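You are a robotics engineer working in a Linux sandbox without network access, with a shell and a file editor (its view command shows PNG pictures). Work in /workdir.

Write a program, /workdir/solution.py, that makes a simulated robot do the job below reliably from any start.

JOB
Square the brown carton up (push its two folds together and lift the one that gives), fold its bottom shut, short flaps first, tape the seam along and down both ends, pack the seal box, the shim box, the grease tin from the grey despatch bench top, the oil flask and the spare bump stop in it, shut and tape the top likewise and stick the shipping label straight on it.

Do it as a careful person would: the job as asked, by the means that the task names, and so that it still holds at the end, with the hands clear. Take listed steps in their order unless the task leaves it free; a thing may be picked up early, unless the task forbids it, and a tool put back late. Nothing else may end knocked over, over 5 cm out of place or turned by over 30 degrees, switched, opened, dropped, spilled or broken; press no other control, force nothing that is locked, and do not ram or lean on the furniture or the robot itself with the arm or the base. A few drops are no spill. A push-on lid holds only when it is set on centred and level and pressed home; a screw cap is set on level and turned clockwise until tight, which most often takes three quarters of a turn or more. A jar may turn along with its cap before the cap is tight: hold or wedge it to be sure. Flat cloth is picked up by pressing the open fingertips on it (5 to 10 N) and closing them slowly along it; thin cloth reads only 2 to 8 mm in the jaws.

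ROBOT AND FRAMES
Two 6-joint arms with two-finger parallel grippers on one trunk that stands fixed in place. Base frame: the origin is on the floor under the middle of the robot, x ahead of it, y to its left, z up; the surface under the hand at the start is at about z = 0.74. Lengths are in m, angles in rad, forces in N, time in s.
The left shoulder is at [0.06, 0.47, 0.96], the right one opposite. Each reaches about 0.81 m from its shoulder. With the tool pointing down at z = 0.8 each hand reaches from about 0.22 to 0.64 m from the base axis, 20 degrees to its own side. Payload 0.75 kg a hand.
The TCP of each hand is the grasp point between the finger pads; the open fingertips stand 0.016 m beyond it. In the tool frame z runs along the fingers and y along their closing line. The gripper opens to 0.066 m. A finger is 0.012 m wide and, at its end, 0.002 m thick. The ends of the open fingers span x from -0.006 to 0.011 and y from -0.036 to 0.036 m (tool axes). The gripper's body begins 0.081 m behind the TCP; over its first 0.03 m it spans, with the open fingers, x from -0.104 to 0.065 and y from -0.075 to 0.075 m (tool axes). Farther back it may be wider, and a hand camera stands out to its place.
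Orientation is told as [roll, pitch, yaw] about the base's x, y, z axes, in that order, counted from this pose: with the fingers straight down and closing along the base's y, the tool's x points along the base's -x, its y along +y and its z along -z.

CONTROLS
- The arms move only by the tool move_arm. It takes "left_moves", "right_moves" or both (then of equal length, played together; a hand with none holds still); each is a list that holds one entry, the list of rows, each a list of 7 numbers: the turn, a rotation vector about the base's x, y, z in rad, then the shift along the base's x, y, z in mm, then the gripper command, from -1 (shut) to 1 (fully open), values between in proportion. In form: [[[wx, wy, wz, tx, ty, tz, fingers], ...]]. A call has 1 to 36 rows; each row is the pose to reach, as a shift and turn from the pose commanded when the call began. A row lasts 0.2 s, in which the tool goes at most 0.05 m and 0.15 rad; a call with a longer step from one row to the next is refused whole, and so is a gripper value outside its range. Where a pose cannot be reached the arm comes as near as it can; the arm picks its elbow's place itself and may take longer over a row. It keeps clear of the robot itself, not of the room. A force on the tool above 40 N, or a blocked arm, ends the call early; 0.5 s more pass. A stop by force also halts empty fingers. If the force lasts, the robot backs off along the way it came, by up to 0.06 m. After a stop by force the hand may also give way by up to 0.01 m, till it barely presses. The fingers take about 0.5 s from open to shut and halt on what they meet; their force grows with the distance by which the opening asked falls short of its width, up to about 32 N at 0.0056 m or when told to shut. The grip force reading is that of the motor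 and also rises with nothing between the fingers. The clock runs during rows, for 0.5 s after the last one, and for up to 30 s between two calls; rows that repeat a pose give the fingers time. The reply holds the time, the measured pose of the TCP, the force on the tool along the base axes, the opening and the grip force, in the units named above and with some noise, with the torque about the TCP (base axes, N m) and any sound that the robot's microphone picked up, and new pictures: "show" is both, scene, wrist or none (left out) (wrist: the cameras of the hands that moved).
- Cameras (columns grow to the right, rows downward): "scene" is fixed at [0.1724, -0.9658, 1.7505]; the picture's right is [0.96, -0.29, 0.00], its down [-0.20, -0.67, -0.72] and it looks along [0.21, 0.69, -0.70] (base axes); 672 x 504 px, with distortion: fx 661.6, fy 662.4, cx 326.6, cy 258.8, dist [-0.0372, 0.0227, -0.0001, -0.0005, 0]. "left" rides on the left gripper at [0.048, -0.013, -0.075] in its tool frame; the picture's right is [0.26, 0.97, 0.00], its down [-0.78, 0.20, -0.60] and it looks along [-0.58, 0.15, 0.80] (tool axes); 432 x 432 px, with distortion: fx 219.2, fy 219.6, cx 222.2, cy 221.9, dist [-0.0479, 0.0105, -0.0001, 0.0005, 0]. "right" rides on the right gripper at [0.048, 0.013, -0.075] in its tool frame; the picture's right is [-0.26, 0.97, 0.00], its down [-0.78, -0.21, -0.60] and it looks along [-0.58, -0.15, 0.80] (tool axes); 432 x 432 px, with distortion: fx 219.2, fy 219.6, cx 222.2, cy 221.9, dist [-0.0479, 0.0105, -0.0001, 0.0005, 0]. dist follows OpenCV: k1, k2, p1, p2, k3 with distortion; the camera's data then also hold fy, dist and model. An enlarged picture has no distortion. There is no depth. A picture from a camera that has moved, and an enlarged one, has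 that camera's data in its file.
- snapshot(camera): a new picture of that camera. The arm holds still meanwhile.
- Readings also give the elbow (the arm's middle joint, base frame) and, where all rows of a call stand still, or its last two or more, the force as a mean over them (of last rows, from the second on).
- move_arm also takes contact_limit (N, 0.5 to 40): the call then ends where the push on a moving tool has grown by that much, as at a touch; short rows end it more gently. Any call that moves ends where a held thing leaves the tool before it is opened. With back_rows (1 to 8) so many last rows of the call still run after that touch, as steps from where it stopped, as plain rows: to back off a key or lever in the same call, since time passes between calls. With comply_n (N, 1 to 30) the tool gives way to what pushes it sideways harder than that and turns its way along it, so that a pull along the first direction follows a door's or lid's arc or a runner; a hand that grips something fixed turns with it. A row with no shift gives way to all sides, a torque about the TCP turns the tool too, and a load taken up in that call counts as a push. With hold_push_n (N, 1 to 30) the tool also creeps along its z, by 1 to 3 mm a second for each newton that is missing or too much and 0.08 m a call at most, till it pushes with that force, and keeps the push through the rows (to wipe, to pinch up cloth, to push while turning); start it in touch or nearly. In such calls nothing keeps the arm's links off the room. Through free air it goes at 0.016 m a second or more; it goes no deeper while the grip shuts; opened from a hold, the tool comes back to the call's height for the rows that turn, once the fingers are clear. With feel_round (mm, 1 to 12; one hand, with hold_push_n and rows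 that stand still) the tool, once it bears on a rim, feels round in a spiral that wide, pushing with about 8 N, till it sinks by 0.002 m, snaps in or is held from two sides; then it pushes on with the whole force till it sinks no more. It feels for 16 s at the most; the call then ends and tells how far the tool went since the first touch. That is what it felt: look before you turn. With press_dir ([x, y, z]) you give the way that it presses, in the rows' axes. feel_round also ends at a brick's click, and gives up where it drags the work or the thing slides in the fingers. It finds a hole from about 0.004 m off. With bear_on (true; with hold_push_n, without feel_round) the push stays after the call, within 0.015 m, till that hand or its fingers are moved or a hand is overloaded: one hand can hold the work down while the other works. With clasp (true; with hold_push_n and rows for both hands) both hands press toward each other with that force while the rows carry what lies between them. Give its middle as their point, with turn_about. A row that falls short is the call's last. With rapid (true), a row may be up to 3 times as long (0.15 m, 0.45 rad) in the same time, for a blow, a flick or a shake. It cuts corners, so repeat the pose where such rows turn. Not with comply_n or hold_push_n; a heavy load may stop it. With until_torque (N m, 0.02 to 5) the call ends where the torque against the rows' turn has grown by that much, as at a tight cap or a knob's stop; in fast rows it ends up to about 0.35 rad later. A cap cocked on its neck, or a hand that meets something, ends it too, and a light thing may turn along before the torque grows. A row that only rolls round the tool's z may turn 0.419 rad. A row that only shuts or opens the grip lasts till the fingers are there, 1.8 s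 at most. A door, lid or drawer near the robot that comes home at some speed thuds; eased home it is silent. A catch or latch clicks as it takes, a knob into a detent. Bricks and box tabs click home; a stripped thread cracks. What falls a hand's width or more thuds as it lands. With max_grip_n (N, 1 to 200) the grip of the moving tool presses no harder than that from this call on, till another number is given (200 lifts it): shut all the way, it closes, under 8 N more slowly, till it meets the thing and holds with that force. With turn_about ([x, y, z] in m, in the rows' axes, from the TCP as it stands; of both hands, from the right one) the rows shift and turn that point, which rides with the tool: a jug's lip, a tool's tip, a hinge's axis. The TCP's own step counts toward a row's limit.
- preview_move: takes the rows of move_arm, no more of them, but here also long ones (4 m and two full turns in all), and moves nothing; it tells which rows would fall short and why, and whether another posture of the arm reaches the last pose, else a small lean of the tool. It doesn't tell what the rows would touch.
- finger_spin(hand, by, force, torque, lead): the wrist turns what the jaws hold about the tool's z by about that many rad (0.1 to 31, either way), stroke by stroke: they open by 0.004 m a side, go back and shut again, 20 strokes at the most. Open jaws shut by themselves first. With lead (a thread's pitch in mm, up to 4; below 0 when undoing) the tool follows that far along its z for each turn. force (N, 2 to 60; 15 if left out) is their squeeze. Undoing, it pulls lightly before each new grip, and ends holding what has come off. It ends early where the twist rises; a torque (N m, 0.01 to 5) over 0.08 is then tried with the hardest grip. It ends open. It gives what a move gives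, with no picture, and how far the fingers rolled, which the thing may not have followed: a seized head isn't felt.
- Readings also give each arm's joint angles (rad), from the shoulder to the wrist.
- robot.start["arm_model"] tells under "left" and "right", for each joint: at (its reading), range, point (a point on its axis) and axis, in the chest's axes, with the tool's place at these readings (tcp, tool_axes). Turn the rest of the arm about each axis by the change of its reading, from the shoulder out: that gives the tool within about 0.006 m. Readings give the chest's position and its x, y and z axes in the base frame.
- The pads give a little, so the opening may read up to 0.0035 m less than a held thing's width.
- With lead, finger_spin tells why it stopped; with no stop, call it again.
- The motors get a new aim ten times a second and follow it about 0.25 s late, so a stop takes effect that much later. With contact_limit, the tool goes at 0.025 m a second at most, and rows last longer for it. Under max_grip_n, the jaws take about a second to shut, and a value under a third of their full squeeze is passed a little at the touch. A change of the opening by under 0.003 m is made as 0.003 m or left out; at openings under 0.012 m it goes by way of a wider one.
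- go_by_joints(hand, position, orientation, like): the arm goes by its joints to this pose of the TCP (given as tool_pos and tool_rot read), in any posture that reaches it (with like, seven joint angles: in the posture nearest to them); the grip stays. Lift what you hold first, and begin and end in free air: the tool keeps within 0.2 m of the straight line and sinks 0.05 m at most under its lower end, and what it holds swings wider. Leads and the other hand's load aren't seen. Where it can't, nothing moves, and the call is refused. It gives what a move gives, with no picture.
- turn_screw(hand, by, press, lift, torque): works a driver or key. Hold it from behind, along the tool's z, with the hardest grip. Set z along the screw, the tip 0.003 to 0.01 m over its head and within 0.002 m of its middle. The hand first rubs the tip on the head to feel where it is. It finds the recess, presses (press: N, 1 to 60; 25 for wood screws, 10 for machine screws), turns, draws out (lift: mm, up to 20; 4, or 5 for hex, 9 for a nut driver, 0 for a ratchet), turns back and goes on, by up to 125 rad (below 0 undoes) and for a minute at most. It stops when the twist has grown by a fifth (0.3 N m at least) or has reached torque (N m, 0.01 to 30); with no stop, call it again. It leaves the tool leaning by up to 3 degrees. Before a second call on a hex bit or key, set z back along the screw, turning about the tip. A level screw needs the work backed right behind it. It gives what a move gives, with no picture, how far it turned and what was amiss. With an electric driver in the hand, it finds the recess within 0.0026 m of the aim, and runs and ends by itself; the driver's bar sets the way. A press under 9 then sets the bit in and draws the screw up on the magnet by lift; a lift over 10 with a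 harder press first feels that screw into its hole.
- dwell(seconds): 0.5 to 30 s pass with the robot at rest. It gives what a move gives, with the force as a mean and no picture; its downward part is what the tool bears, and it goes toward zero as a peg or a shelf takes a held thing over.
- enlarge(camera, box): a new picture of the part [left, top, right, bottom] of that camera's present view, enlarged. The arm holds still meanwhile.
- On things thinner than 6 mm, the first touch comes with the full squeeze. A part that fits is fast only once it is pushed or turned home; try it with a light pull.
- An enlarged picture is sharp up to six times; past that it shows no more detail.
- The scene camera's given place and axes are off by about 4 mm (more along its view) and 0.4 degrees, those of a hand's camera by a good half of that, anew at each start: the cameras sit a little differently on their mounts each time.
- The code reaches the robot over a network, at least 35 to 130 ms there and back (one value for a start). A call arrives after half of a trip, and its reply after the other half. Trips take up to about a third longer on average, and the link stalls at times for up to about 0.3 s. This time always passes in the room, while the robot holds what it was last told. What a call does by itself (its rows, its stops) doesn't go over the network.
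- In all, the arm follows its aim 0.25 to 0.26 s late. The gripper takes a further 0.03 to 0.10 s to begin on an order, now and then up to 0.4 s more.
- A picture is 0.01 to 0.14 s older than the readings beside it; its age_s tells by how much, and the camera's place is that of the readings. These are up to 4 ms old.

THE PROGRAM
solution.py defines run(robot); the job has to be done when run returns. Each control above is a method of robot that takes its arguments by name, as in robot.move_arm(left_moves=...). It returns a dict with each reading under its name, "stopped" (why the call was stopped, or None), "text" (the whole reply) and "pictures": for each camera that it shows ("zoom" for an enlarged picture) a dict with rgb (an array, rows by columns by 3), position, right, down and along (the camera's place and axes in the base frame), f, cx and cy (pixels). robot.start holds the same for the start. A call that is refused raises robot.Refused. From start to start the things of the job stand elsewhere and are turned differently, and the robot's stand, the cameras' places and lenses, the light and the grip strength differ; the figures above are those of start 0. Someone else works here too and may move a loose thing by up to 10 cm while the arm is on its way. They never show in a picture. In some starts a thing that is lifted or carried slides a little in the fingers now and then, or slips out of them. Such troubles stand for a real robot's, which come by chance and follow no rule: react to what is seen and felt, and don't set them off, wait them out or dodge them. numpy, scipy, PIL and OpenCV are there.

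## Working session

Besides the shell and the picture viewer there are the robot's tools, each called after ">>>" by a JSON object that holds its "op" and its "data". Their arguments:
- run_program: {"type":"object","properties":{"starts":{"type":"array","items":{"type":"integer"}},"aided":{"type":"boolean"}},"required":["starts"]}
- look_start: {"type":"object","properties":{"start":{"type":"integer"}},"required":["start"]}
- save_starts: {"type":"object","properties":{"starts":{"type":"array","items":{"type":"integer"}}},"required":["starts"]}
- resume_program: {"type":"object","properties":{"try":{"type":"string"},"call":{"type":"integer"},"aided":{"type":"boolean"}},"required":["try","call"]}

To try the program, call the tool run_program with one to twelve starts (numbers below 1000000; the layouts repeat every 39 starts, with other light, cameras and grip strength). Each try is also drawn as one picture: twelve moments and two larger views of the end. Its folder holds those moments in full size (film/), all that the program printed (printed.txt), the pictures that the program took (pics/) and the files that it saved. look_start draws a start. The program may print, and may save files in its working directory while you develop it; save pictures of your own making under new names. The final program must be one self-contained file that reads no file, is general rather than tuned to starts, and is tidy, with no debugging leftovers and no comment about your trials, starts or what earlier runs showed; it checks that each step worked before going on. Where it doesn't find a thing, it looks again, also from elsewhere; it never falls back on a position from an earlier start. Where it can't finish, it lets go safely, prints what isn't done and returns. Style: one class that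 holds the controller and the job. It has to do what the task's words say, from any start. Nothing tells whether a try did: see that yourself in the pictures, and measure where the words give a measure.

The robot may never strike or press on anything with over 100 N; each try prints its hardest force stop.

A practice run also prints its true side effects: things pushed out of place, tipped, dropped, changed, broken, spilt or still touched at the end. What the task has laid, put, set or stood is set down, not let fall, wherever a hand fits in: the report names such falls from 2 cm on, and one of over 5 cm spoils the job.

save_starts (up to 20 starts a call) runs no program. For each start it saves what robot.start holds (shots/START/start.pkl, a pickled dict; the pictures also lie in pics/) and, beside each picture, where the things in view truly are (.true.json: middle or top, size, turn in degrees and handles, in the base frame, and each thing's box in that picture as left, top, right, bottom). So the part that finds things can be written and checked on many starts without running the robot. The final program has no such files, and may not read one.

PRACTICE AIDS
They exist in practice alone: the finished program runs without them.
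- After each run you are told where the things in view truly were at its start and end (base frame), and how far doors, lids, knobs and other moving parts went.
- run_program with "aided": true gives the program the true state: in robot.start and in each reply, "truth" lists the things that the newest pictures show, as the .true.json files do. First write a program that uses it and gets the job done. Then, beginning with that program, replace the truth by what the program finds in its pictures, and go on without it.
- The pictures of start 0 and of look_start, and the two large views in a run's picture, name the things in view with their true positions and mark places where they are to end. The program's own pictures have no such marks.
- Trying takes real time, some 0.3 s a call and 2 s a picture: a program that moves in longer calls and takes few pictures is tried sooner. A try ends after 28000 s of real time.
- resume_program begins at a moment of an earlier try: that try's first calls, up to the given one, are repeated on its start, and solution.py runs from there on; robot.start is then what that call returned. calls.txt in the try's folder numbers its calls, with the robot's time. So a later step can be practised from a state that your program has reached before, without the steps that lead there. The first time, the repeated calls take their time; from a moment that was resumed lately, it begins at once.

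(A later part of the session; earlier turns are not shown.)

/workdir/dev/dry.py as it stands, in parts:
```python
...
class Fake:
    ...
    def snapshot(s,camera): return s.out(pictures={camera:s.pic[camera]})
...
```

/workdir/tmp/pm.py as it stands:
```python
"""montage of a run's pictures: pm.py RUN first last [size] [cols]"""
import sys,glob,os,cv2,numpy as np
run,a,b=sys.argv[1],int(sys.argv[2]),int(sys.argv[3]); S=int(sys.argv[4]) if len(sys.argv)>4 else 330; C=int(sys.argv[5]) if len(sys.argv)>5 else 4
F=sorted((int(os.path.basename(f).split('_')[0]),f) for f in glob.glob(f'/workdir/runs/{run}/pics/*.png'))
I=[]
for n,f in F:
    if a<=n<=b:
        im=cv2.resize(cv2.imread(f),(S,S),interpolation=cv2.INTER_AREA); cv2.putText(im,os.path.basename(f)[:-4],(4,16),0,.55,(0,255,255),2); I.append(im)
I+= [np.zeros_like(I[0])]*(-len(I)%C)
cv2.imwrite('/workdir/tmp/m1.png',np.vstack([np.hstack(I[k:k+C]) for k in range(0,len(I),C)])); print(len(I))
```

View /workdir/tmp/v1.png

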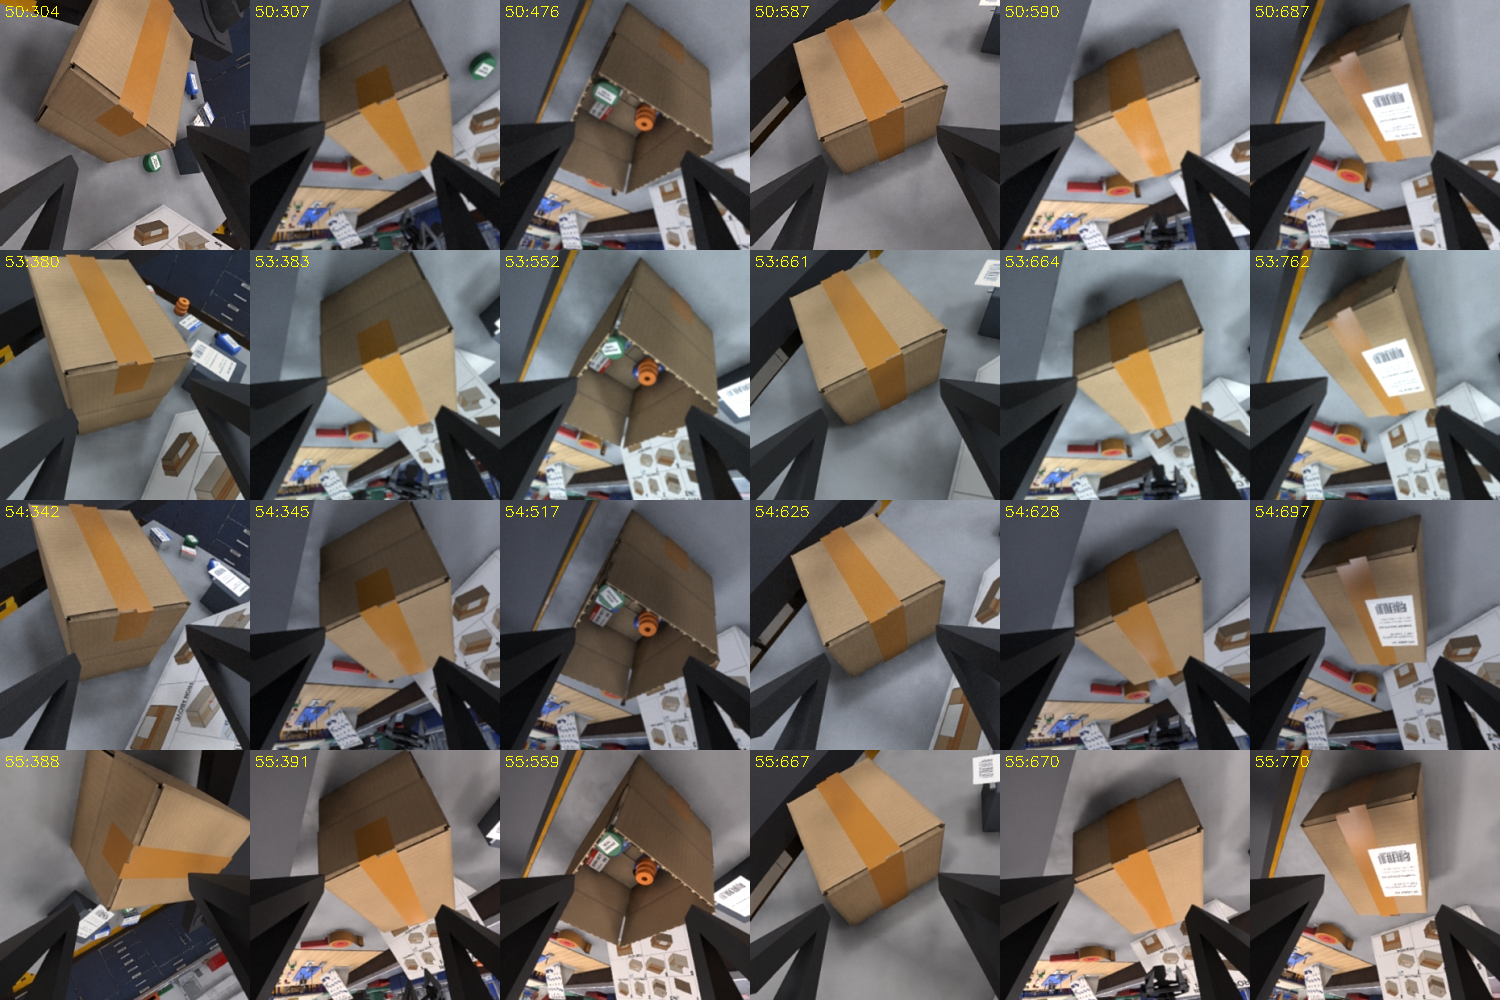

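View /workdir/tmp/v2.png

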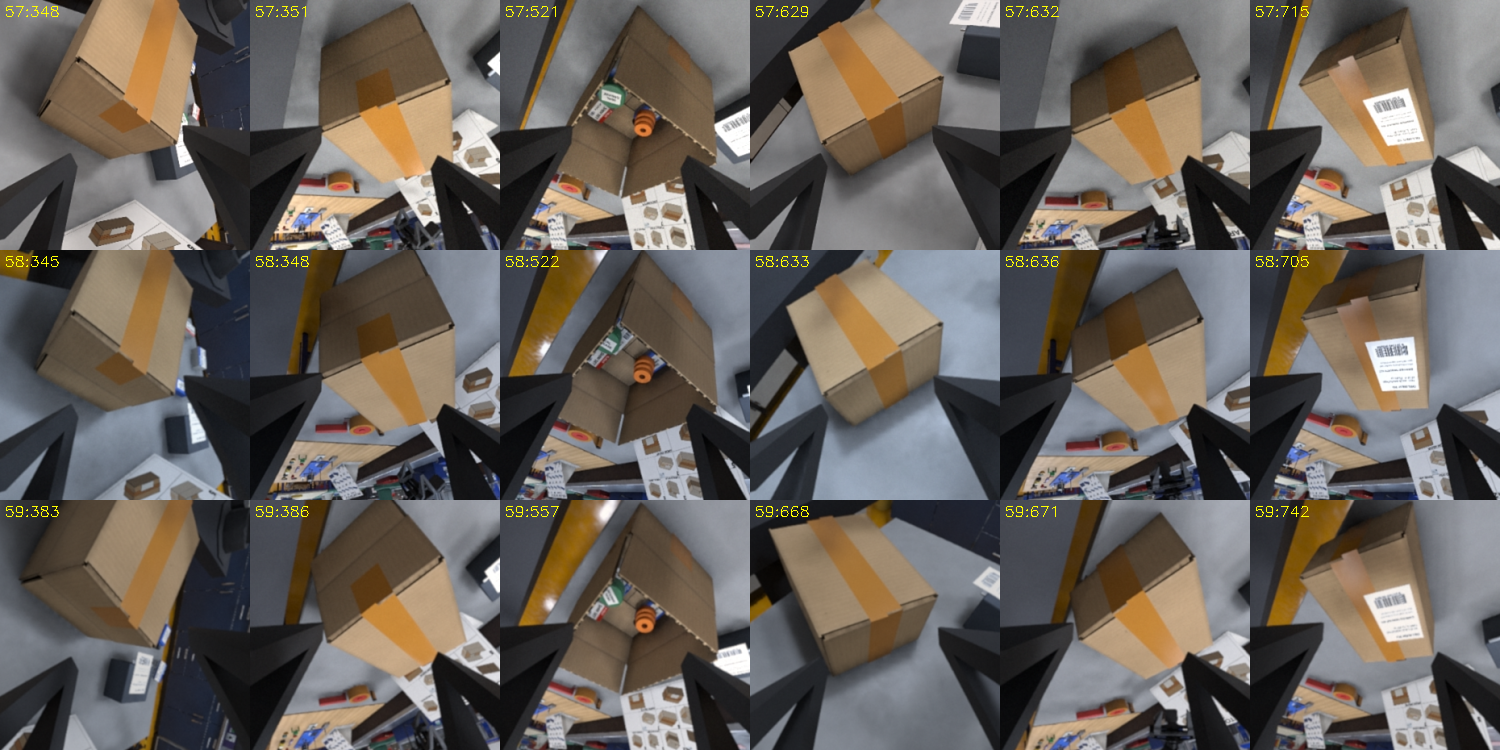

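View /workdir/tmp/v3.png

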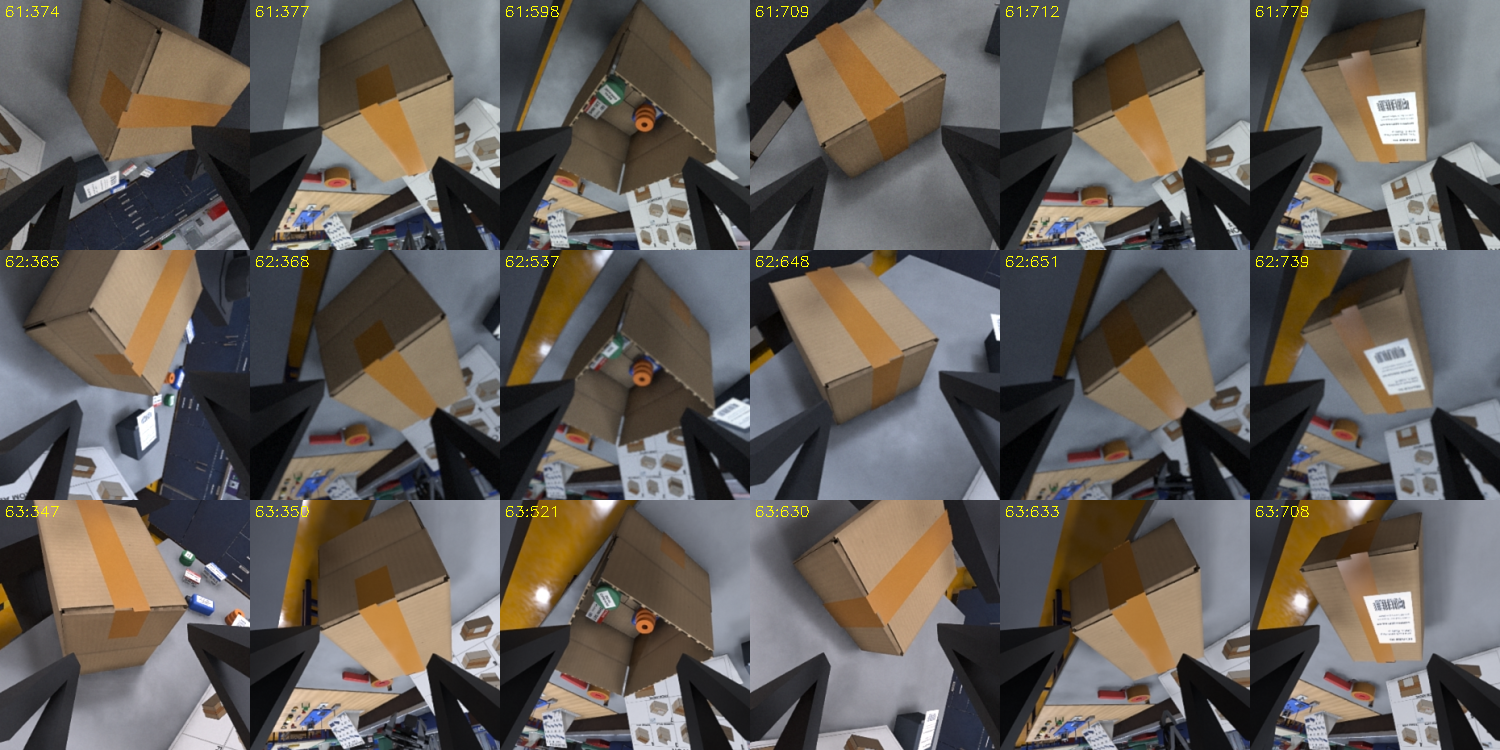

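```bash
cd /workdir && grep -n "" runs/158_start53/calls.txt | awk -F'[ :]+' '1' | grep -n -E " 2(4[0-9]|5[0-9])\.[0-9]" | cut -c1-200 | head -20; sed -n 60,200p src/f_carton.py
```

```text
151:151:151 241.7 s move_arm
152:152:152 243.3 s move_arm
153:153:153 246.3 s move_arm
154:154:154 249.9 s move_arm
155:155:155 251.5 s move_arm
156:156:156 252.7 s move_arm
157:157:157 254.9 s move_arm
158:158:158 257.1 s move_arm
        steep = max(margins, key=lambda dip: (min(margins[dip], 0.12), dip))

        def folds(degrees, push, gap=0.0, lift=0.0):
            dip, down = np.interp(degrees, [30, 70], [steep, 51]) * DEG, (lift == 0) * 3 * Z
            left, right = at_left_fold(fold, -gap, lift, dip), at_right_fold(fold, degrees * DEG, gap, lift)
            return dict(left=pressed("left", left, push * fold[:3, 0] - 2 * down),
                        right=pressed("right", right, -push * fold[:3, 0] - (degrees == 0) * down))

        self.travel(grip={"left": 1, "right": 1}, **folds(0, 0, 0.01, 0.06))
        self.move(free=SIDE, **folds(0, 0, 0.01, 0.012))
        self.settle(*SIDE)
        self.move(speed=0.015, **folds(0, 0, 0.01))
        self.move(speed=0.03, **folds(0, 8))
        flat = self.span()
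        way = [folds(degrees, share * force) for degrees, share in ((5, 0.9), (8, 1), (18, 0.8), (30, 0.55))]
        self.move(speed=0.025, **{hand: [station[hand] for station in way] for hand in SIDE})
        opened = self.span() < flat - 0.008
        for degrees, push in ((45, 6), (60, 4.5), (75, 3.5)) if opened else ():
            self.move(speed=0.05, **folds(degrees, push))
        end = 25 * opened
        self.move(speed=0.06, **folds(end, 0, 0, 0.002))
        self.move(speed=0.1, free=SIDE, **folds(end, 0, 0.03, 0.03))
        self.note_carton(lying(fold, (2 + 16 * opened) * DEG), (2 + 16 * opened) * DEG, self.flaps)
        self.locate(corner=0.2, flaps=0.02)

    def overbend(self):
        """Pushes the walls over, well past square, so that they spring back to about square.

        Where they would lean on the feeder, the carton is first slid away from it.
        """
        fold, rest, dip = self.left_fold(), self.corner / DEG, 51 * DEG

        def arc(start, end, rise=0.0):
            degrees = np.linspace(start, end, 8)[1:]
            pushes = np.interp(degrees, [55, 92, 135], [0.006, -0.008, -0.022])
            lifts = np.interp(degrees, [30, 70, 88, 135], [0.003, 0, -0.012, -0.009]) + rise * (135 - degrees) / 45
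            return [hooked(fold, *station) for station in zip(degrees * DEG, pushes, lifts)]

        self.travel(grip={"left": 1, "right": 1},
                    left=at_left_fold(fold, -0.02, 0.04, dip), right=hooked(fold, self.corner, -0.02, 0.05))
        self.move(free=SIDE, left=at_left_fold(fold, -0.012, 0.008, dip), right=hooked(fold, self.corner, -0.02))
        self.move(speed=0.015, left=[at_left_fold(fold, x, 0, dip) for x in (-0.008, 0.002)],
                  right=[hooked(fold, self.corner, push) for push in (-0.01, 0.004)])
        self.move(speed=0.08, right=arc(rest, 92))
        places = [fold @ pose([x, y, 0]) for x in np.arange(0, 0.11, 0.02) for y in (0, -0.015)]
        fold = self.best_place(places, overbending)
        if fold is not places[0]:
            self.move(speed=0.04, left=at_left_fold(fold, 0.003, 0, dip), right=arc(rest, 92)[-1])
        away = [at_left_fold(fold, x, z, dip) for x, z in ((-0.02, 0.008), (-0.07, 0.08), (-0.14, 0.18))]
        self.move(free=["left"], left=away)
        self.move(speed=0.06, right=arc(92, 135))
        self.call("dwell", seconds=10)
        self.move(speed=0.08, right=arc(135, 90, 0.024))
        self.move(free=["right"], right=hooked(fold, 90 * DEG, -0.05, 0.07))
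        self.note_carton(lying(fold, np.pi / 2), np.pi / 2, self.flaps)
        self.locate(corner=0.25, flaps=0.02)

    def square(self):
        for _ in range(4):
            if self.corner < 10 * DEG:
                self.drag()
                self.open_blank(next(self.fold_pushes))
            if 10 * DEG <= self.corner < 68 * DEG:
                self.overbend()
            if self.corner >= 68 * DEG:
                return
        raise Trouble("the carton does not stay square")

    # ------------------------------------------------------------ carrying the carton between both hands

    def clasping(self, hand, way, spot, steepest):
        """The hand's roll and tilts along the carton's way that keep it best within reach and clear of things."""
        tilts, best = np.arange(-steepest, steepest + 1, 4) * DEG, (np.inf,)
        blocks = [block for name, block in self.blocks.items() if name != "carton"]
        for roll in (1, -1):
            costs, paths, before = np.zeros(len(tilts)), [[] for _ in tilts], None
            for k, frame in enumerate(way):
                gap = 0.025 if k in (0, len(way) - 1) else 0.0
                poses = [at_end_wall(hand, frame, spot, tilt, gap, roll) for tilt in tilts]
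                joints, margins = map(np.array, zip(*[joints_for(hand, tool) for tool in poses]))
                middles, radii = map(np.array, zip(*[arm_balls(hand, angles) for angles in joints]))
                clear = np.min([block_gap(block, middles) - radii for block in blocks], axis=(0, 2))
                own = block_gap(carton_block(frame, np.pi / 2, self.flaps), middles + gap * SIDE[hand] * frame[:3, 0])
                own = (own - radii)[radii > 0.015].reshape(len(tilts), -1).min(axis=1)
                strides = 0 if before is None else ((joints[:, None] - before) ** 2).sum(axis=2)
                steps = strides**2 + costs + 20 * (tilts[:, None] - tilts) ** 2
                costs = steps.min(axis=1) + 4 * tilts**2 + 100 * np.maximum(0.3 - margins, 0) ** 2
                costs += 2e4 * np.maximum(0.025 - clear, 0) ** 2 + 5e4 * np.maximum(0.006 - own, 0) ** 2
                paths, before = [paths[j] + [tilt] for j, tilt in zip(steps.argmin(axis=1), tilts)], joints
            best = min(best, (costs.min(), roll, paths[costs.argmin()]))
        return best[1:]

    def carry(self, way, spot, steepest):
        """Takes the carton along the way, clasped by its end walls between an open and a shut hand."""
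        aloft = {lift: [shifted(frame, lift * Z) for frame in way[1:-1]] for lift in np.arange(0, 0.08, 0.015)}
        way = [way[0], *aloft[min(aloft, key=lambda lift: self.crowding(aloft[lift], np.pi / 2) + 0.1 * lift)], way[-1]]
        grips = {hand: self.clasping(hand, way, spot, steepest) for hand in SIDE}
        shut = min(SIDE, key=lambda hand: np.abs(grips[hand][1]).max())
        clasp = dict(hold_push_n=6, clasp=True)

        def path(hand, gap, force, skew):
            roll, tilts = grips[hand]
            target, gap = spot + skew * spot[1] * X, gap + 0.033 * abs(skew)
            return [pressed(hand, at_end_wall(hand, frame, target, tilt, gap, roll), force * SIDE[hand] * frame[:3, 0])
                    for frame, tilt in zip(way, tilts)]

        def hands(part, gap=0.0, force=0.0, skew=0.0):
            return {hand: path(hand, gap, force, skew)[part] for hand in SIDE}

        def check():
            if abs(self.span() - LENGTH - 0.01) > 0.02:
                raise Trouble("the carton is not between the hands")

        skew = 1 / np.tan(self.corner)
        self.travel(grip={shut: -1, OTHER[shut]: 1}, **hands(0, 0.024, 0, skew))
        self.move(free=SIDE, **hands(0, 0.01, 0, skew))
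        self.move(speed=0.02, rest=0, **hands(0, 0.002, 0, skew))
        self.move(speed=0.02, rest=0, **hands(0, 0, 8, skew / 2))
        self.move(rest=10, options=clasp, **hands(0, 0, 8))
        check()
        resting = {round(frame[2, 2]): frame for frame in way if np.abs(frame[2, :3]).max() > 0.999}
        self.postures = list(resting.values())
        self.blocks["carton"] = pose([*way[-1][:2, 3], TABLE]), np.array([0.17, 0.17, 0.27])
        self.move(speed=0.07, spin=0.35, rest=0, **hands(slice(1, -1), 0, 8))
        self.move(speed=0.02, options=clasp, **hands(-1, 0, 8))
        check()
        self.move(speed=0.06, free=SIDE, **hands(-1, 0.024))

    def stand_up(self):
        """Stands the squared carton on its top flaps; the open tube slips from hands that tilt much."""
        if self.carton[2, 2] < 0.5:
            self.square()
            way = standing_up(self.carton, self.pack_place)
            self.carry(way, STANDING_SPOT, 12)
            self.note_carton(way[-1], (self.corner + np.pi / 2) / 2, self.flaps)
            self.locate(corner=0.15)

    def tow(self, way):
        """Draws the open carton over the bench by one of its long flaps."""
        angle = self.flaps[0]
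        self.travel(grip={"left": 1, "right": 1}, **{hand: round_flap(hand, way[0], angle, 0.065) for hand in SIDE})
```

```bash
cd /workdir && sed -n 143,160p runs/158_start53/calls.txt; ls runs/158_start53/pics | grep -E "^1[4-8][0-9]_.*png" | tr '\n' ' '; python3 tmp/pm.py 158_start53 145 180 280 5
```

```text
143 222.4 s snapshot
144 224.0 s move_arm
145 225.1 s move_arm
146 229.9 s move_arm
147 231.1 s move_arm
148 233.1 s move_arm
149 234.7 s move_arm
150 236.4 s move_arm
151 241.7 s move_arm
152 243.3 s move_arm
153 246.3 s move_arm
154 249.9 s move_arm
155 251.5 s move_arm
156 252.7 s move_arm
157 254.9 s move_arm
158 257.1 s move_arm
159 260.5 s move_arm
160 261.6 s dwell
140_left.png 145_left.png 155_left.png 159_left.png 165_left.png 169_left.png 5
```

View /workdir/tmp/m1.png

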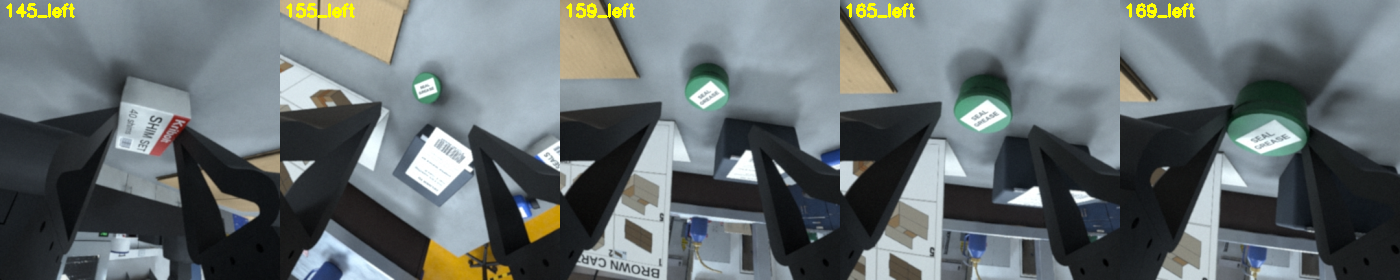

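```bash
cd /workdir && cat > solution.py <<'EOF'
def run(robot):
    print(robot.start["text"][:900])
    robot.snapshot(camera="scene")
    robot.snapshot(camera="left")
EOF
sed -n 1,58p src/f_carton.py
```

```text
    # ------------------------------------------------------------ squaring the carton

    def left_fold(self):
        return self.carton @ inverse(lying(np.eye(4), self.corner))

    def crowding(self, frames, corner):
        """By how much, summed over these frames, the carton comes too near to what stands fast."""
        points = np.array([carton_points(frame, corner, self.flaps) for frame in frames])
        return sum(np.maximum(0.03 - block_gap(self.blocks[name], points).min(axis=1), 0).sum() for name in FIXTURES)

    def drag_way(self, aim):
        """The flat carton's way to where its left fold shall lie, turning early or late so as to keep clear."""
        middle = pose([(LENGTH + WIDTH) / 2, 0, 0])
        start = self.left_fold() @ middle
        change = difference(start, aim @ middle)
        ways = [[nudged(start, change * np.repeat([share**early, share ** (1 / early)], 3)) @ inverse(middle)
                 for share in np.linspace(0, 1, 9)] for early in (1, 2, 0.5)]
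        return min(ways, key=lambda way: self.crowding([lying(fold, 0) for fold in way], 0))

    def press_along(self, grip=1, **paths):
        """Presses the fingertips on a thing and draws it along their paths, leading on by as much as the arms trail."""
        press = {"hold_push_n": 6 / len(paths)}

        def over(end, height):
            return {hand: leaned(hand, shifted(path[end], height * Z)) for hand, path in paths.items()}

        self.travel(grip=dict.fromkeys(paths, grip), **over(0, 0.04))
        self.move(speed=0.05, free=paths, **{hand: shifted(path[0], 0.006 * Z) for hand, path in paths.items()})
        self.move(speed=0.015, rest=10, options=press, **{hand: path[0] for hand, path in paths.items()})
        first = {hand: self.offset(hand) for hand in paths}
        self.move(speed=0.06, spin=0.3, options=press, **{hand: path[1:] for hand, path in paths.items()})
        leads = {hand: (first[hand] - self.offset(hand)) * [1, 1, 0] for hand in paths}
        self.move(speed=0.04, options=press, **{hand: shifted(path[-1], leads[hand]) for hand, path in paths.items()})
        ways_up = {hand: [shifted(paths[hand][-1], 0.003 * Z), end] for hand, end in over(-1, 0.06).items()}
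        self.move(speed=0.06, free=paths, **ways_up)

    def drag(self):
        """Slides the flat carton to the place for squaring, with both hands if the left one reaches it."""
        aim = self.fold_place
        for slack in (0.006, 0.008, 0.012, 0.016, 0.02, 0.02, 0.025):
            if self.suits(partial(squaring, slide=self.slide), self.left_fold(), self.fold_place, slack):
                return
            way = self.drag_way(aim)
            paths = {"left": on_blank("left", way, 0.045), "right": on_blank("right", way, 0.33)}
            if min(-frame[2, 2] for frame in paths["left"]) < np.sin(55 * DEG):
                paths = {"right": on_blank("right", way, 0.21)}
                self.withdraw("left")
            self.press_along(**paths)
            self.note_carton(lying(way[-1], self.corner), self.corner, self.flaps)
            self.locate(corner=0.02, flaps=0.01)
            if "left" in paths:
                aim = beyond(aim, self.left_fold(), self.fold_place)
        raise Trouble("the flat carton could not be slid to its place")

    def open_blank(self, force):
        """Pushes the two folds together and lifts the right one, until the walls stay a little open."""
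        fold = self.left_fold()
```

>>> {"op": "resume_program", "data": {"try": "158_start53", "call": 156}}

```text
start 53: the program ran to its end; ended at 253 s after 2 calls; force stops 1, the hardest at 40 N; side effects: w carton back is still touched; w carton left is still touched; w carton back bottom is still touched; picture: runs/159_start53/film.png
truly, at the start (base frame, m): brown carton middle [0.365, -0.228, 0.742], turned -84.0 degrees; seal box middle [0.461, 0.249, 0.756], turned -98.0 degrees; brown carton inside top [0.321, -0.233, 0.828], turned -84.0 degrees; shim box middle [0.321, 0.007, 0.751], turned -147.0 degrees; grease tin middle [0.483, -0.008, 0.753], turned 140.0 degrees; oil flask middle [0.265, 0.114, 0.755], turned 102.0 degrees; spare bump stop middle [0.329, 0.257, 0.76], turned 13.0 degrees; shipping label middle [0.568, 0.084, 0.815], turned -90.0 degrees; brown carton left wall middle [0.361, -0.193, 0.749], turned to 2.0 degrees (shut 90.0, open 0.0); brown carton left bottom flap middle [0.272, -0.203, 0.749], turned to 0.0 degrees (shut 90.0, open 0.0); brown carton front bottom flap middle [0.272, -0.239, 0.742], turned to 0.0 degrees (shut 90.0, open 0.0); brown carton left top flap middle [0.451, -0.184, 0.749], turned to 0.0 degrees (shut 90.0, open 0.0); label feeder middle [0.594, 0.084, 0.777], turned -90.0 degrees; brown carton front top flap middle [0.458, -0.218, 0.742], turned to 0.0 degrees (shut 90.0, open 0.0); brown carton back wall middle [0.384, -0.397, 0.752], turned to 178.0 degrees (shut 90.0, open 0.0); brown carton back bottom flap middle [0.291, -0.408, 0.752], turned to 0.0 degrees (shut 90.0, open 0.0)
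truly, at the end (base frame, m): brown carton middle [0.355, -0.122, 0.742], turned -87.0 degrees; seal box middle [0.461, 0.249, 0.756], turned -98.0 degrees; brown carton inside top [0.311, -0.125, 0.828], turned -87.0 degrees; shim box middle [0.264, 0.303, 0.751], turned -127.0 degrees; grease tin middle [0.239, 0.185, 0.753], turned 4.0 degrees; oil flask middle [0.588, 0.285, 0.755], turned 156.0 degrees; spare bump stop middle [0.398, 0.323, 0.76], turned -91.0 degrees; shipping label middle [0.568, 0.084, 0.815], turned -90.0 degrees; brown carton back wall middle [0.365, -0.292, 0.752], turned to 178.0 degrees (shut 90.0, open 0.0); brown carton right wall middle [0.367, -0.327, 0.745], turned to 2.0 degrees (shut 90.0, open 0.0); brown carton left wall middle [0.353, -0.087, 0.749], turned to 2.0 degrees (shut 90.0, open 0.0); brown carton back bottom flap middle [0.271, -0.297, 0.752], turned to 0.0 degrees (shut 90.0, open 0.0); brown carton right bottom flap middle [0.277, -0.332, 0.745], turned to 0.0 degrees (shut 90.0, open 0.0); brown carton back top flap middle [0.458, -0.287, 0.752], turned to 0.0 degrees (shut 90.0, open 0.0); brown carton left top flap middle [0.443, -0.082, 0.749], turned to 0.0 degrees (shut 90.0, open 0.0); brown carton left bottom flap middle [0.264, -0.092, 0.749], turned to 0.0 degrees (shut 90.0, open 0.0)
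truly, parts that move: brown carton left wall turns from 90 (shut) to 0 (open) degrees: 2 at the start, 2 to 2 on the way, 2 at the end; brown carton left bottom flap turns from 90 (shut) to 0 (open) degrees: 0 at the start, 0 to 0 on the way, 0 at the end; brown carton front bottom flap turns from 90 (shut) to 0 (open) degrees: 0 at the start, 0 to 0 on the way, 0 at the end; brown carton left top flap turns from 90 (shut) to 0 (open) degrees: 0 at the start, 0 to 0 on the way, 0 at the end; brown carton front top flap turns from 90 (shut) to 0 (open) degrees: 0 at the start, 0 to 0 on the way, 0 at the end; brown carton back wall turns from 90 (shut) to 0 (open) degrees: 178 at the start, 178 to 178 on the way, 178 at the end; brown carton back bottom flap turns from 90 (shut) to 0 (open) degrees: 0 at the start, 0 to 0 on the way, 0 at the end; brown carton right wall turns from 90 (shut) to 0 (open) degrees: 2 at the start, 2 to 2 on the way, 2 at the end
time_s: 252.7
left_tool_pos: [0.3557, -0.0177, 0.7705]
left_tool_rot: [0.007, -0.482, -1.564]
left_force: [8.6, -11.1, 0.1]
left_ft_torque: [0.17, 0.26, -0.06]
left_opening: 0.0658
left_gripper_force: 0.1
left_joint angles: [0.932, 0.785, 0.0, 1.438, 0.515, 0.576, -1.018]
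left_elbow: [0.2121, 0.266, 1.1297]
right_tool_pos: [0.3447, -0.2926, 0.7702]
right_tool_rot: [-0.044, -0.356, 1.581]
right_force: [-0.5, -1.1, 1.5]
right_ft_torque: [0.01, 0.12, 0.08]
right_opening: 0.0658
right_gripper_force: 0.1
right_joint angles: [0.372, 0.342, 0.0, 2.314, 0.812, 0.44, -1.937]
right_elbow: [0.2059, -0.4131, 1.223]
left joints allow a turn about the tool's z of: [1.92, -4.014]
right joints allow a turn about the tool's z of: [4.887, -1.047]
chest position: [-0.0, 0.0001, 0.9599]
chest axes: [[1.0, 0.0, 0.0], [0.0, 1.0, 0.0], [0.0, 0.0, 1.0]]
stops so far: 1, the hardest at 40 N
stopped in row 3 (lef
```

```bash
cd /workdir && cp final.py solution.py && cmp solution.py tmp/final_158.py && echo restored
```

```text
restored
```

>>> {"op": "run_program", "data": {"starts": [65,66,67,69,70,71,72,73,74,75,76,77]}}

```text
start 65: the program ran to its end; ended at 1238 s after 689 calls; force stops 0; side effects: none; picture: runs/160_start65/film.png
truly, at the start (base frame, m): brown carton middle [0.346, -0.19, 0.742], turned -77.0 degrees; seal box middle [0.401, 0.207, 0.756], turned -66.0 degrees; brown carton inside top [0.303, -0.2, 0.828], turned -77.0 degrees; shim box middle [0.307, 0.01, 0.751], turned -148.0 degrees; grease tin middle [0.435, 0.071, 0.753], turned -33.0 degrees; oil flask middle [0.323, 0.097, 0.755], turned -164.0 degrees; spare bump stop middle [0.504, -0.027, 0.76], turned 20.0 degrees; shipping label middle [0.593, 0.047, 0.815], turned -84.0 degrees; brown carton left wall middle [0.339, -0.156, 0.749], turned to 2.0 degrees (shut 90.0, open 0.0); brown carton left bottom flap middle [0.251, -0.176, 0.749], turned to 0.0 degrees (shut 90.0, open 0.0); brown carton front bottom flap middle [0.255, -0.211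, 0.742], turned to 0.0 degrees (shut 90.0, open 0.0); brown carton back wall middle [0.383, -0.356, 0.752], turned to 178.0 degrees (shut 90.0, open 0.0); brown carton left top flap middle [0.426, -0.136, 0.749], turned to 0.0 degrees (shut 90.0, open 0.0); brown carton front top flap middle [0.438, -0.17, 0.742], turned to 0.0 degrees (shut 90.0, open 0.0); brown carton back bottom flap middle [0.292, -0.377, 0.752], turned to 0.0 degrees (shut 90.0, open 0.0); brown carton back top flap middle [0.475, -0.336, 0.752], turned to 0.0 degrees (shut 90.0, open 0.0)
truly, at the end (base frame, m): brown carton middle [0.402, -0.046, 0.792], turned -38.0 degrees; shipping label middle [0.375, -0.082, 0.845], turned -128.0 degrees; red tape gun middle [0.401, -0.606, 0.769], turned -5.0 degrees; brown carton left top flap middle [0.29, -0.067, 0.839], turned to 90.0 degrees (shut 90.0, open 0.0); brown carton left wall middle [0.255, -0.041, 0.792], turned to 88.1 degrees (shut 90.0, open 0.0); brown carton back top flap middle [0.326, -0.152, 0.843], turned to 90.2 degrees (shut 90.0, open 0.0); brown carton front top flap middle [0.376, -0.08, 0.843], turned to 90.3 degrees (shut 90.0, open 0.0); brown carton back wall middle [0.299, -0.186, 0.792], turned to 91.9 degrees (shut 90.0, open 0.0); brown carton right top flap middle [0.412, -0.166, 0.839], turned to 90.0 degrees (shut 90.0, open 0.0); brown carton right wall middle [0.446, -0.192, 0.792], turned to 88.1 degrees (shut 90.0, open 0.0)
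truly, parts that move: brown carton left wall turns from 90 (shut) to 0 (open) degrees: 2 at the start, 2 to 135 on the way, 88.1 at the end; brown carton left bottom flap turns from 90 (shut) to 0 (open) degrees: 0 at the start, 0 to 146.4 on the way, 89.7 at the end; brown carton front bottom flap turns from 90 (shut) to 0 (open) degrees: 0 at the start, 0 to 90.3 on the way, 90 at the end; brown carton back wall turns from 90 (shut) to 0 (open) degrees: 178 at the start, 45 to 178 on the way, 91.9 at the end; brown carton left top flap turns from 90 (shut) to 0 (open) degrees: 0 at the start, 0 to 145.5 on the way, 90 at the end; brown carton front top flap turns from 90 (shut) to 0 (open) degrees: 0 at the start, -23.7 to 90.3 on the way, 90.3 at the end; brown carton back bottom flap turns from 90 (shut) to 0 (open) degrees: 0 at the start, 0 to 90.3 on the way, 90.1 at the end; brown carton back top flap turns from 90 (shut) to 0 (open) degrees: 0 at the start, -19.8 to 90.3 on the way, 90.2 at the end
The carton is packed, taped and labelled.

start 66: the program ran to its end; ended at 842 s after 464 calls; force stops 0; side effects: none; picture: runs/160_start66/film.png
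truly, at the start (base frame, m): brown carton middle [0.347, -0.138, 0.742], turned -96.0 degrees; seal box middle [0.46, 0.24, 0.756], turned -163.0 degrees; brown carton inside top [0.302, -0.134, 0.828], turned -96.0 degrees; shim box middle [0.268, 0.326, 0.751], turned -53.0 degrees; grease tin middle [0.313, 0.068, 0.753], turned 41.0 degrees; oil flask middle [0.41, 0.162, 0.755], turned 176.0 degrees; spare bump stop middle [0.415, 0.078, 0.76], turned 105.0 degrees; shipping label middle [0.568, 0.152, 0.815], turned -73.0 degrees; brown carton left wall middle [0.35, -0.103, 0.749], turned to 2.0 degrees (shut 90.0, open 0.0); brown carton left bottom flap middle [0.261, -0.094, 0.749], turned to 0.0 degrees (shut 90.0, open 0.0); brown carton front bottom flap middle [0.253, -0.129, 0.742], turned to 0.0 degrees (shut 90.0, open 0.0); brown carton left top flap middle [0.44, -0.112, 0.749], turned to 0.0 degrees (shut 90.0, open 0.0); brown carton front top flap middle [0.44, -0.147, 0.742], turned to 0.0 degrees (shut 90.0, open 0.0); brown carton back wall middle [0.33, -0.307, 0.752], turned to 178.0 degrees (shut 90.0, open 0.0); brown carton back bottom flap middle [0.237, -0.298, 0.752], turned to 0.0 degrees (shut 90.0, open 0.0); brown carton back top flap middle [0.424, -0.316, 0.752], turned to 0.0 degrees (shut 90.0, open 0.0)
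truly, at the end (base frame, m): brown carton middle [0.428, -0.036, 0.792], turned -86.0 degrees; seal box middle [0.294, -0.045, 0.762], turned 94.0 degrees; shim box middle [0.268, 0.326, 0.751], turned -53.0 degrees; grease tin middle [0.231, 0.184, 0.753], turned -106.0 degrees; oil flask middle [0.42, 0.345, 0.755], turned -104.0 degrees; spare bump stop middle [0.331, 0.366, 0.76], turned -124.0 degrees; shipping label middle [0.568, 0.152, 0.815], turned -73.0 degrees; brown carton left top flap middle [0.334, 0.076, 0.882], turned to 0.0 degrees (shut 90.0, open 0.0); brown carton left wall middle [0.334, 0.076, 0.792], turned to 87.8 degrees (shut 90.0, open 0.0); brown carton back top flap middle [0.256, -0.054, 0.886], turned to 0.9 degrees (shut 90.0, open 0.0); red tape gun middle [0.405, -0.586, 0.769], turned 0.0 degrees; brown carton right top flap middle [0.35, -0.167, 0.882], turned to 0.1 degrees (shut 90.0, open 0.0); brown carton front top flap middle [0.429, -0.036, 0.886], turned to -0.9 degrees (shut 90.0, open 0.0); brown carton back wall middle [0.255, -0.054, 0.792], turned to 92.2 degrees (shut 90.0, open 0.0); brown carton right wall middle [0.35, -0.167, 0.792], turned to 87.8 degrees (shut 90.0, open 0.0); label feeder middle [0.593, 0.16, 0.777], turned -73.0 degrees
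truly, parts that move: brown carton left wall turns from 90 (shut) to 0 (open) degrees: 2 at the start, 2 to 135 on the way, 87.8 at the end; brown carton left bottom flap turns from 90 (shut) to 0 (open) degrees: 0 at the start, 0 to 145.7 on the way, 90 at the end; brown carton front bottom flap turns from 90 (shut) to 0 (open) degrees: 0 at the start, 0 to 90.3 on the way, 90.2 at the end; brown carton left top flap turns from 90 (shut) to 0 (open) degrees: 0 at the start, 0 to 0 on the way, 0 at the end; brown carton front top flap turns from 90 (shut) to 0 (open) degrees: 0 at the start, -1.6 to 1.6 on the way, -0.9 at the end; brown carton back wall turns from 90 (shut) to 0 (open) degrees: 178 at the start, 45 to 178 on the way, 92.2 at the end; brown carton back bottom flap turns from 90 (shut) to 0 (open) degrees: 0 at the start, 0 to 90.3 on the way, 90.3 at the end; brown carton back top flap turns from 90 (shut) to 0 (open) degrees: 0 at the start, 0 to 1.3 on the way, 0.9 at the end
At 693 s: the left arm cannot reach [0.27 0.32 1.03].
At 734 s: the left arm cannot reach [0.27 0.32 1.03].
At 776 s: the left arm cannot reach [0.27 0.32 1.03].
At 818 s: the left arm cannot reach [0.27 0.32 0.98].
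Giving up (Trouble('the left arm cannot reach [0.27 0.32 0.98]')). Not done: pack the shim box; pack the grease tin; pack the oil flask; pack the spare bump stop; fold the top's short flaps; shut and tape the top; stick the label on; put the tape gun back

start 67: the program ran to its end; ended at 1309 s after 748 calls; force stops 0; side effects: none; picture: runs/160_start67/film.png
truly, at the start (base frame, m): brown carton middle [0.42, -0.115, 0.742], turned -90.0 degrees; seal box middle [0.315, 0.231, 0.756], turned 96.0 degrees; brown carton inside top [0.375, -0.115, 0.828], turned -90.0 degrees; shim box middle [0.261, 0.089, 0.751], turned -90.0 degrees; grease tin middle [0.464, 0.195, 0.753], turned 105.0 degrees; oil flask middle [0.403, 0.097, 0.755], turned 95.0 degrees; spare bump stop middle [0.511, 0.037, 0.76], turned 29.0 degrees; shipping label middle [0.575, 0.145, 0.815], turned -90.0 degrees; brown carton left bottom flap middle [0.33, -0.08, 0.749], turned to 0.0 degrees (shut 90.0, open 0.0); brown carton front bottom flap middle [0.326, -0.115, 0.742], turned to 0.0 degrees (shut 90.0, open 0.0); brown carton left wall middle [0.42, -0.08, 0.749], turned to 2.0 degrees (shut 90.0, open 0.0); brown carton back bottom flap middle [0.326, -0.285, 0.752], turned to 0.0 degrees (shut 90.0, open 0.0); brown carton left top flap middle [0.51, -0.08, 0.749], turned to 0.0 degrees (shut 90.0, open 0.0); brown carton back wall middle [0.42, -0.285, 0.752], turned to 178.0 degrees (shut 90.0, open 0.0); brown carton front top flap middle [0.514, -0.115, 0.742], turned to 0.0 degrees (shut 90.0, open 0.0); brown carton right bottom flap middle [0.33, -0.32, 0.745], turned to -0.0 degrees (shut 90.0, open 0.0)
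truly, at the end (base frame, m): brown carton middle [0.397, -0.035, 0.792], turned -36.0 degrees; shipping label middle [0.368, -0.073, 0.845], turned -126.0 degrees; brown carton left top flap middle [0.286, -0.06, 0.839], turned to 90.0 degrees (shut 90.0, open 0.0); red tape gun middle [0.459, -0.552, 0.769], turned 5.0 degrees; brown carton left wall middle [0.25, -0.036, 0.792], turned to 88.1 degrees (shut 90.0, open 0.0); brown carton front top flap middle [0.372, -0.07, 0.843], turned to 90.3 degrees (shut 90.0, open 0.0); brown carton back wall middle [0.3, -0.179, 0.792], turned to 91.9 degrees (shut 90.0, open 0.0); brown carton back top flap middle [0.326, -0.144, 0.843], turned to 90.2 degrees (shut 90.0, open 0.0); brown carton right top flap middle [0.412, -0.154, 0.839], turned to 90.0 degrees (shut 90.0, open 0.0); brown carton right wall middle [0.448, -0.178, 0.792], turned to 88.1 degrees (shut 90.0, open 0.0)
truly, parts that move: brown carton left bottom flap turns from 90 (shut) to 0 (open) degrees: 0 at the start, 0 to 146.8 on the way, 89.7 at the end; brown carton front bottom flap turns from 90 (shut) to 0 (open) degrees: 0 at the start, 0 to 90.3 on the way, 90 at the end; brown carton left wall turns from 90 (shut) to 0 (open) degrees: 2 at the start, 2 to 135 on the way, 88.1 at the end; brown carton back bottom flap turns from 90 (shut) to 0 (open) degrees: 0 at the start, 0 to 90.3 on the way, 90.1 at the end; brown carton left top flap turns from 90 (shut) to 0 (open) degrees: 0 at the start, -1.3 to 145.7 on the way, 90 at the end; brown carton back wall turns from 90 (shut) to 0 (open) degrees: 178 at the start, 45 to 178 on the way, 91.9 at the end; brown carton front top flap turns from 90 (shut) to 0 (open) degrees: 0 at the start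, -22.7 to 90.3 on the way, 90.3 at the end; brown carton right bottom flap turns from 90 (shut) to 0 (open) degrees: -0 at the start, -0.1 to 155.3 on the way, 89.7 at the end
At 191 s: a move was stopped (stopped in row 5 (left hand): the held thing left the tool; the commanded pose is now the measured one).
At 822 s: a move was stopped (stopped in row 5 (left hand): the held thing left the tool; the commanded pose is now the measured one).
The carton is packed, taped and labelled.

start 69: the program ran to its end; ended at 1310 s after 729 calls; force stops 0; side effects: none; picture: runs/160_start69/film.png
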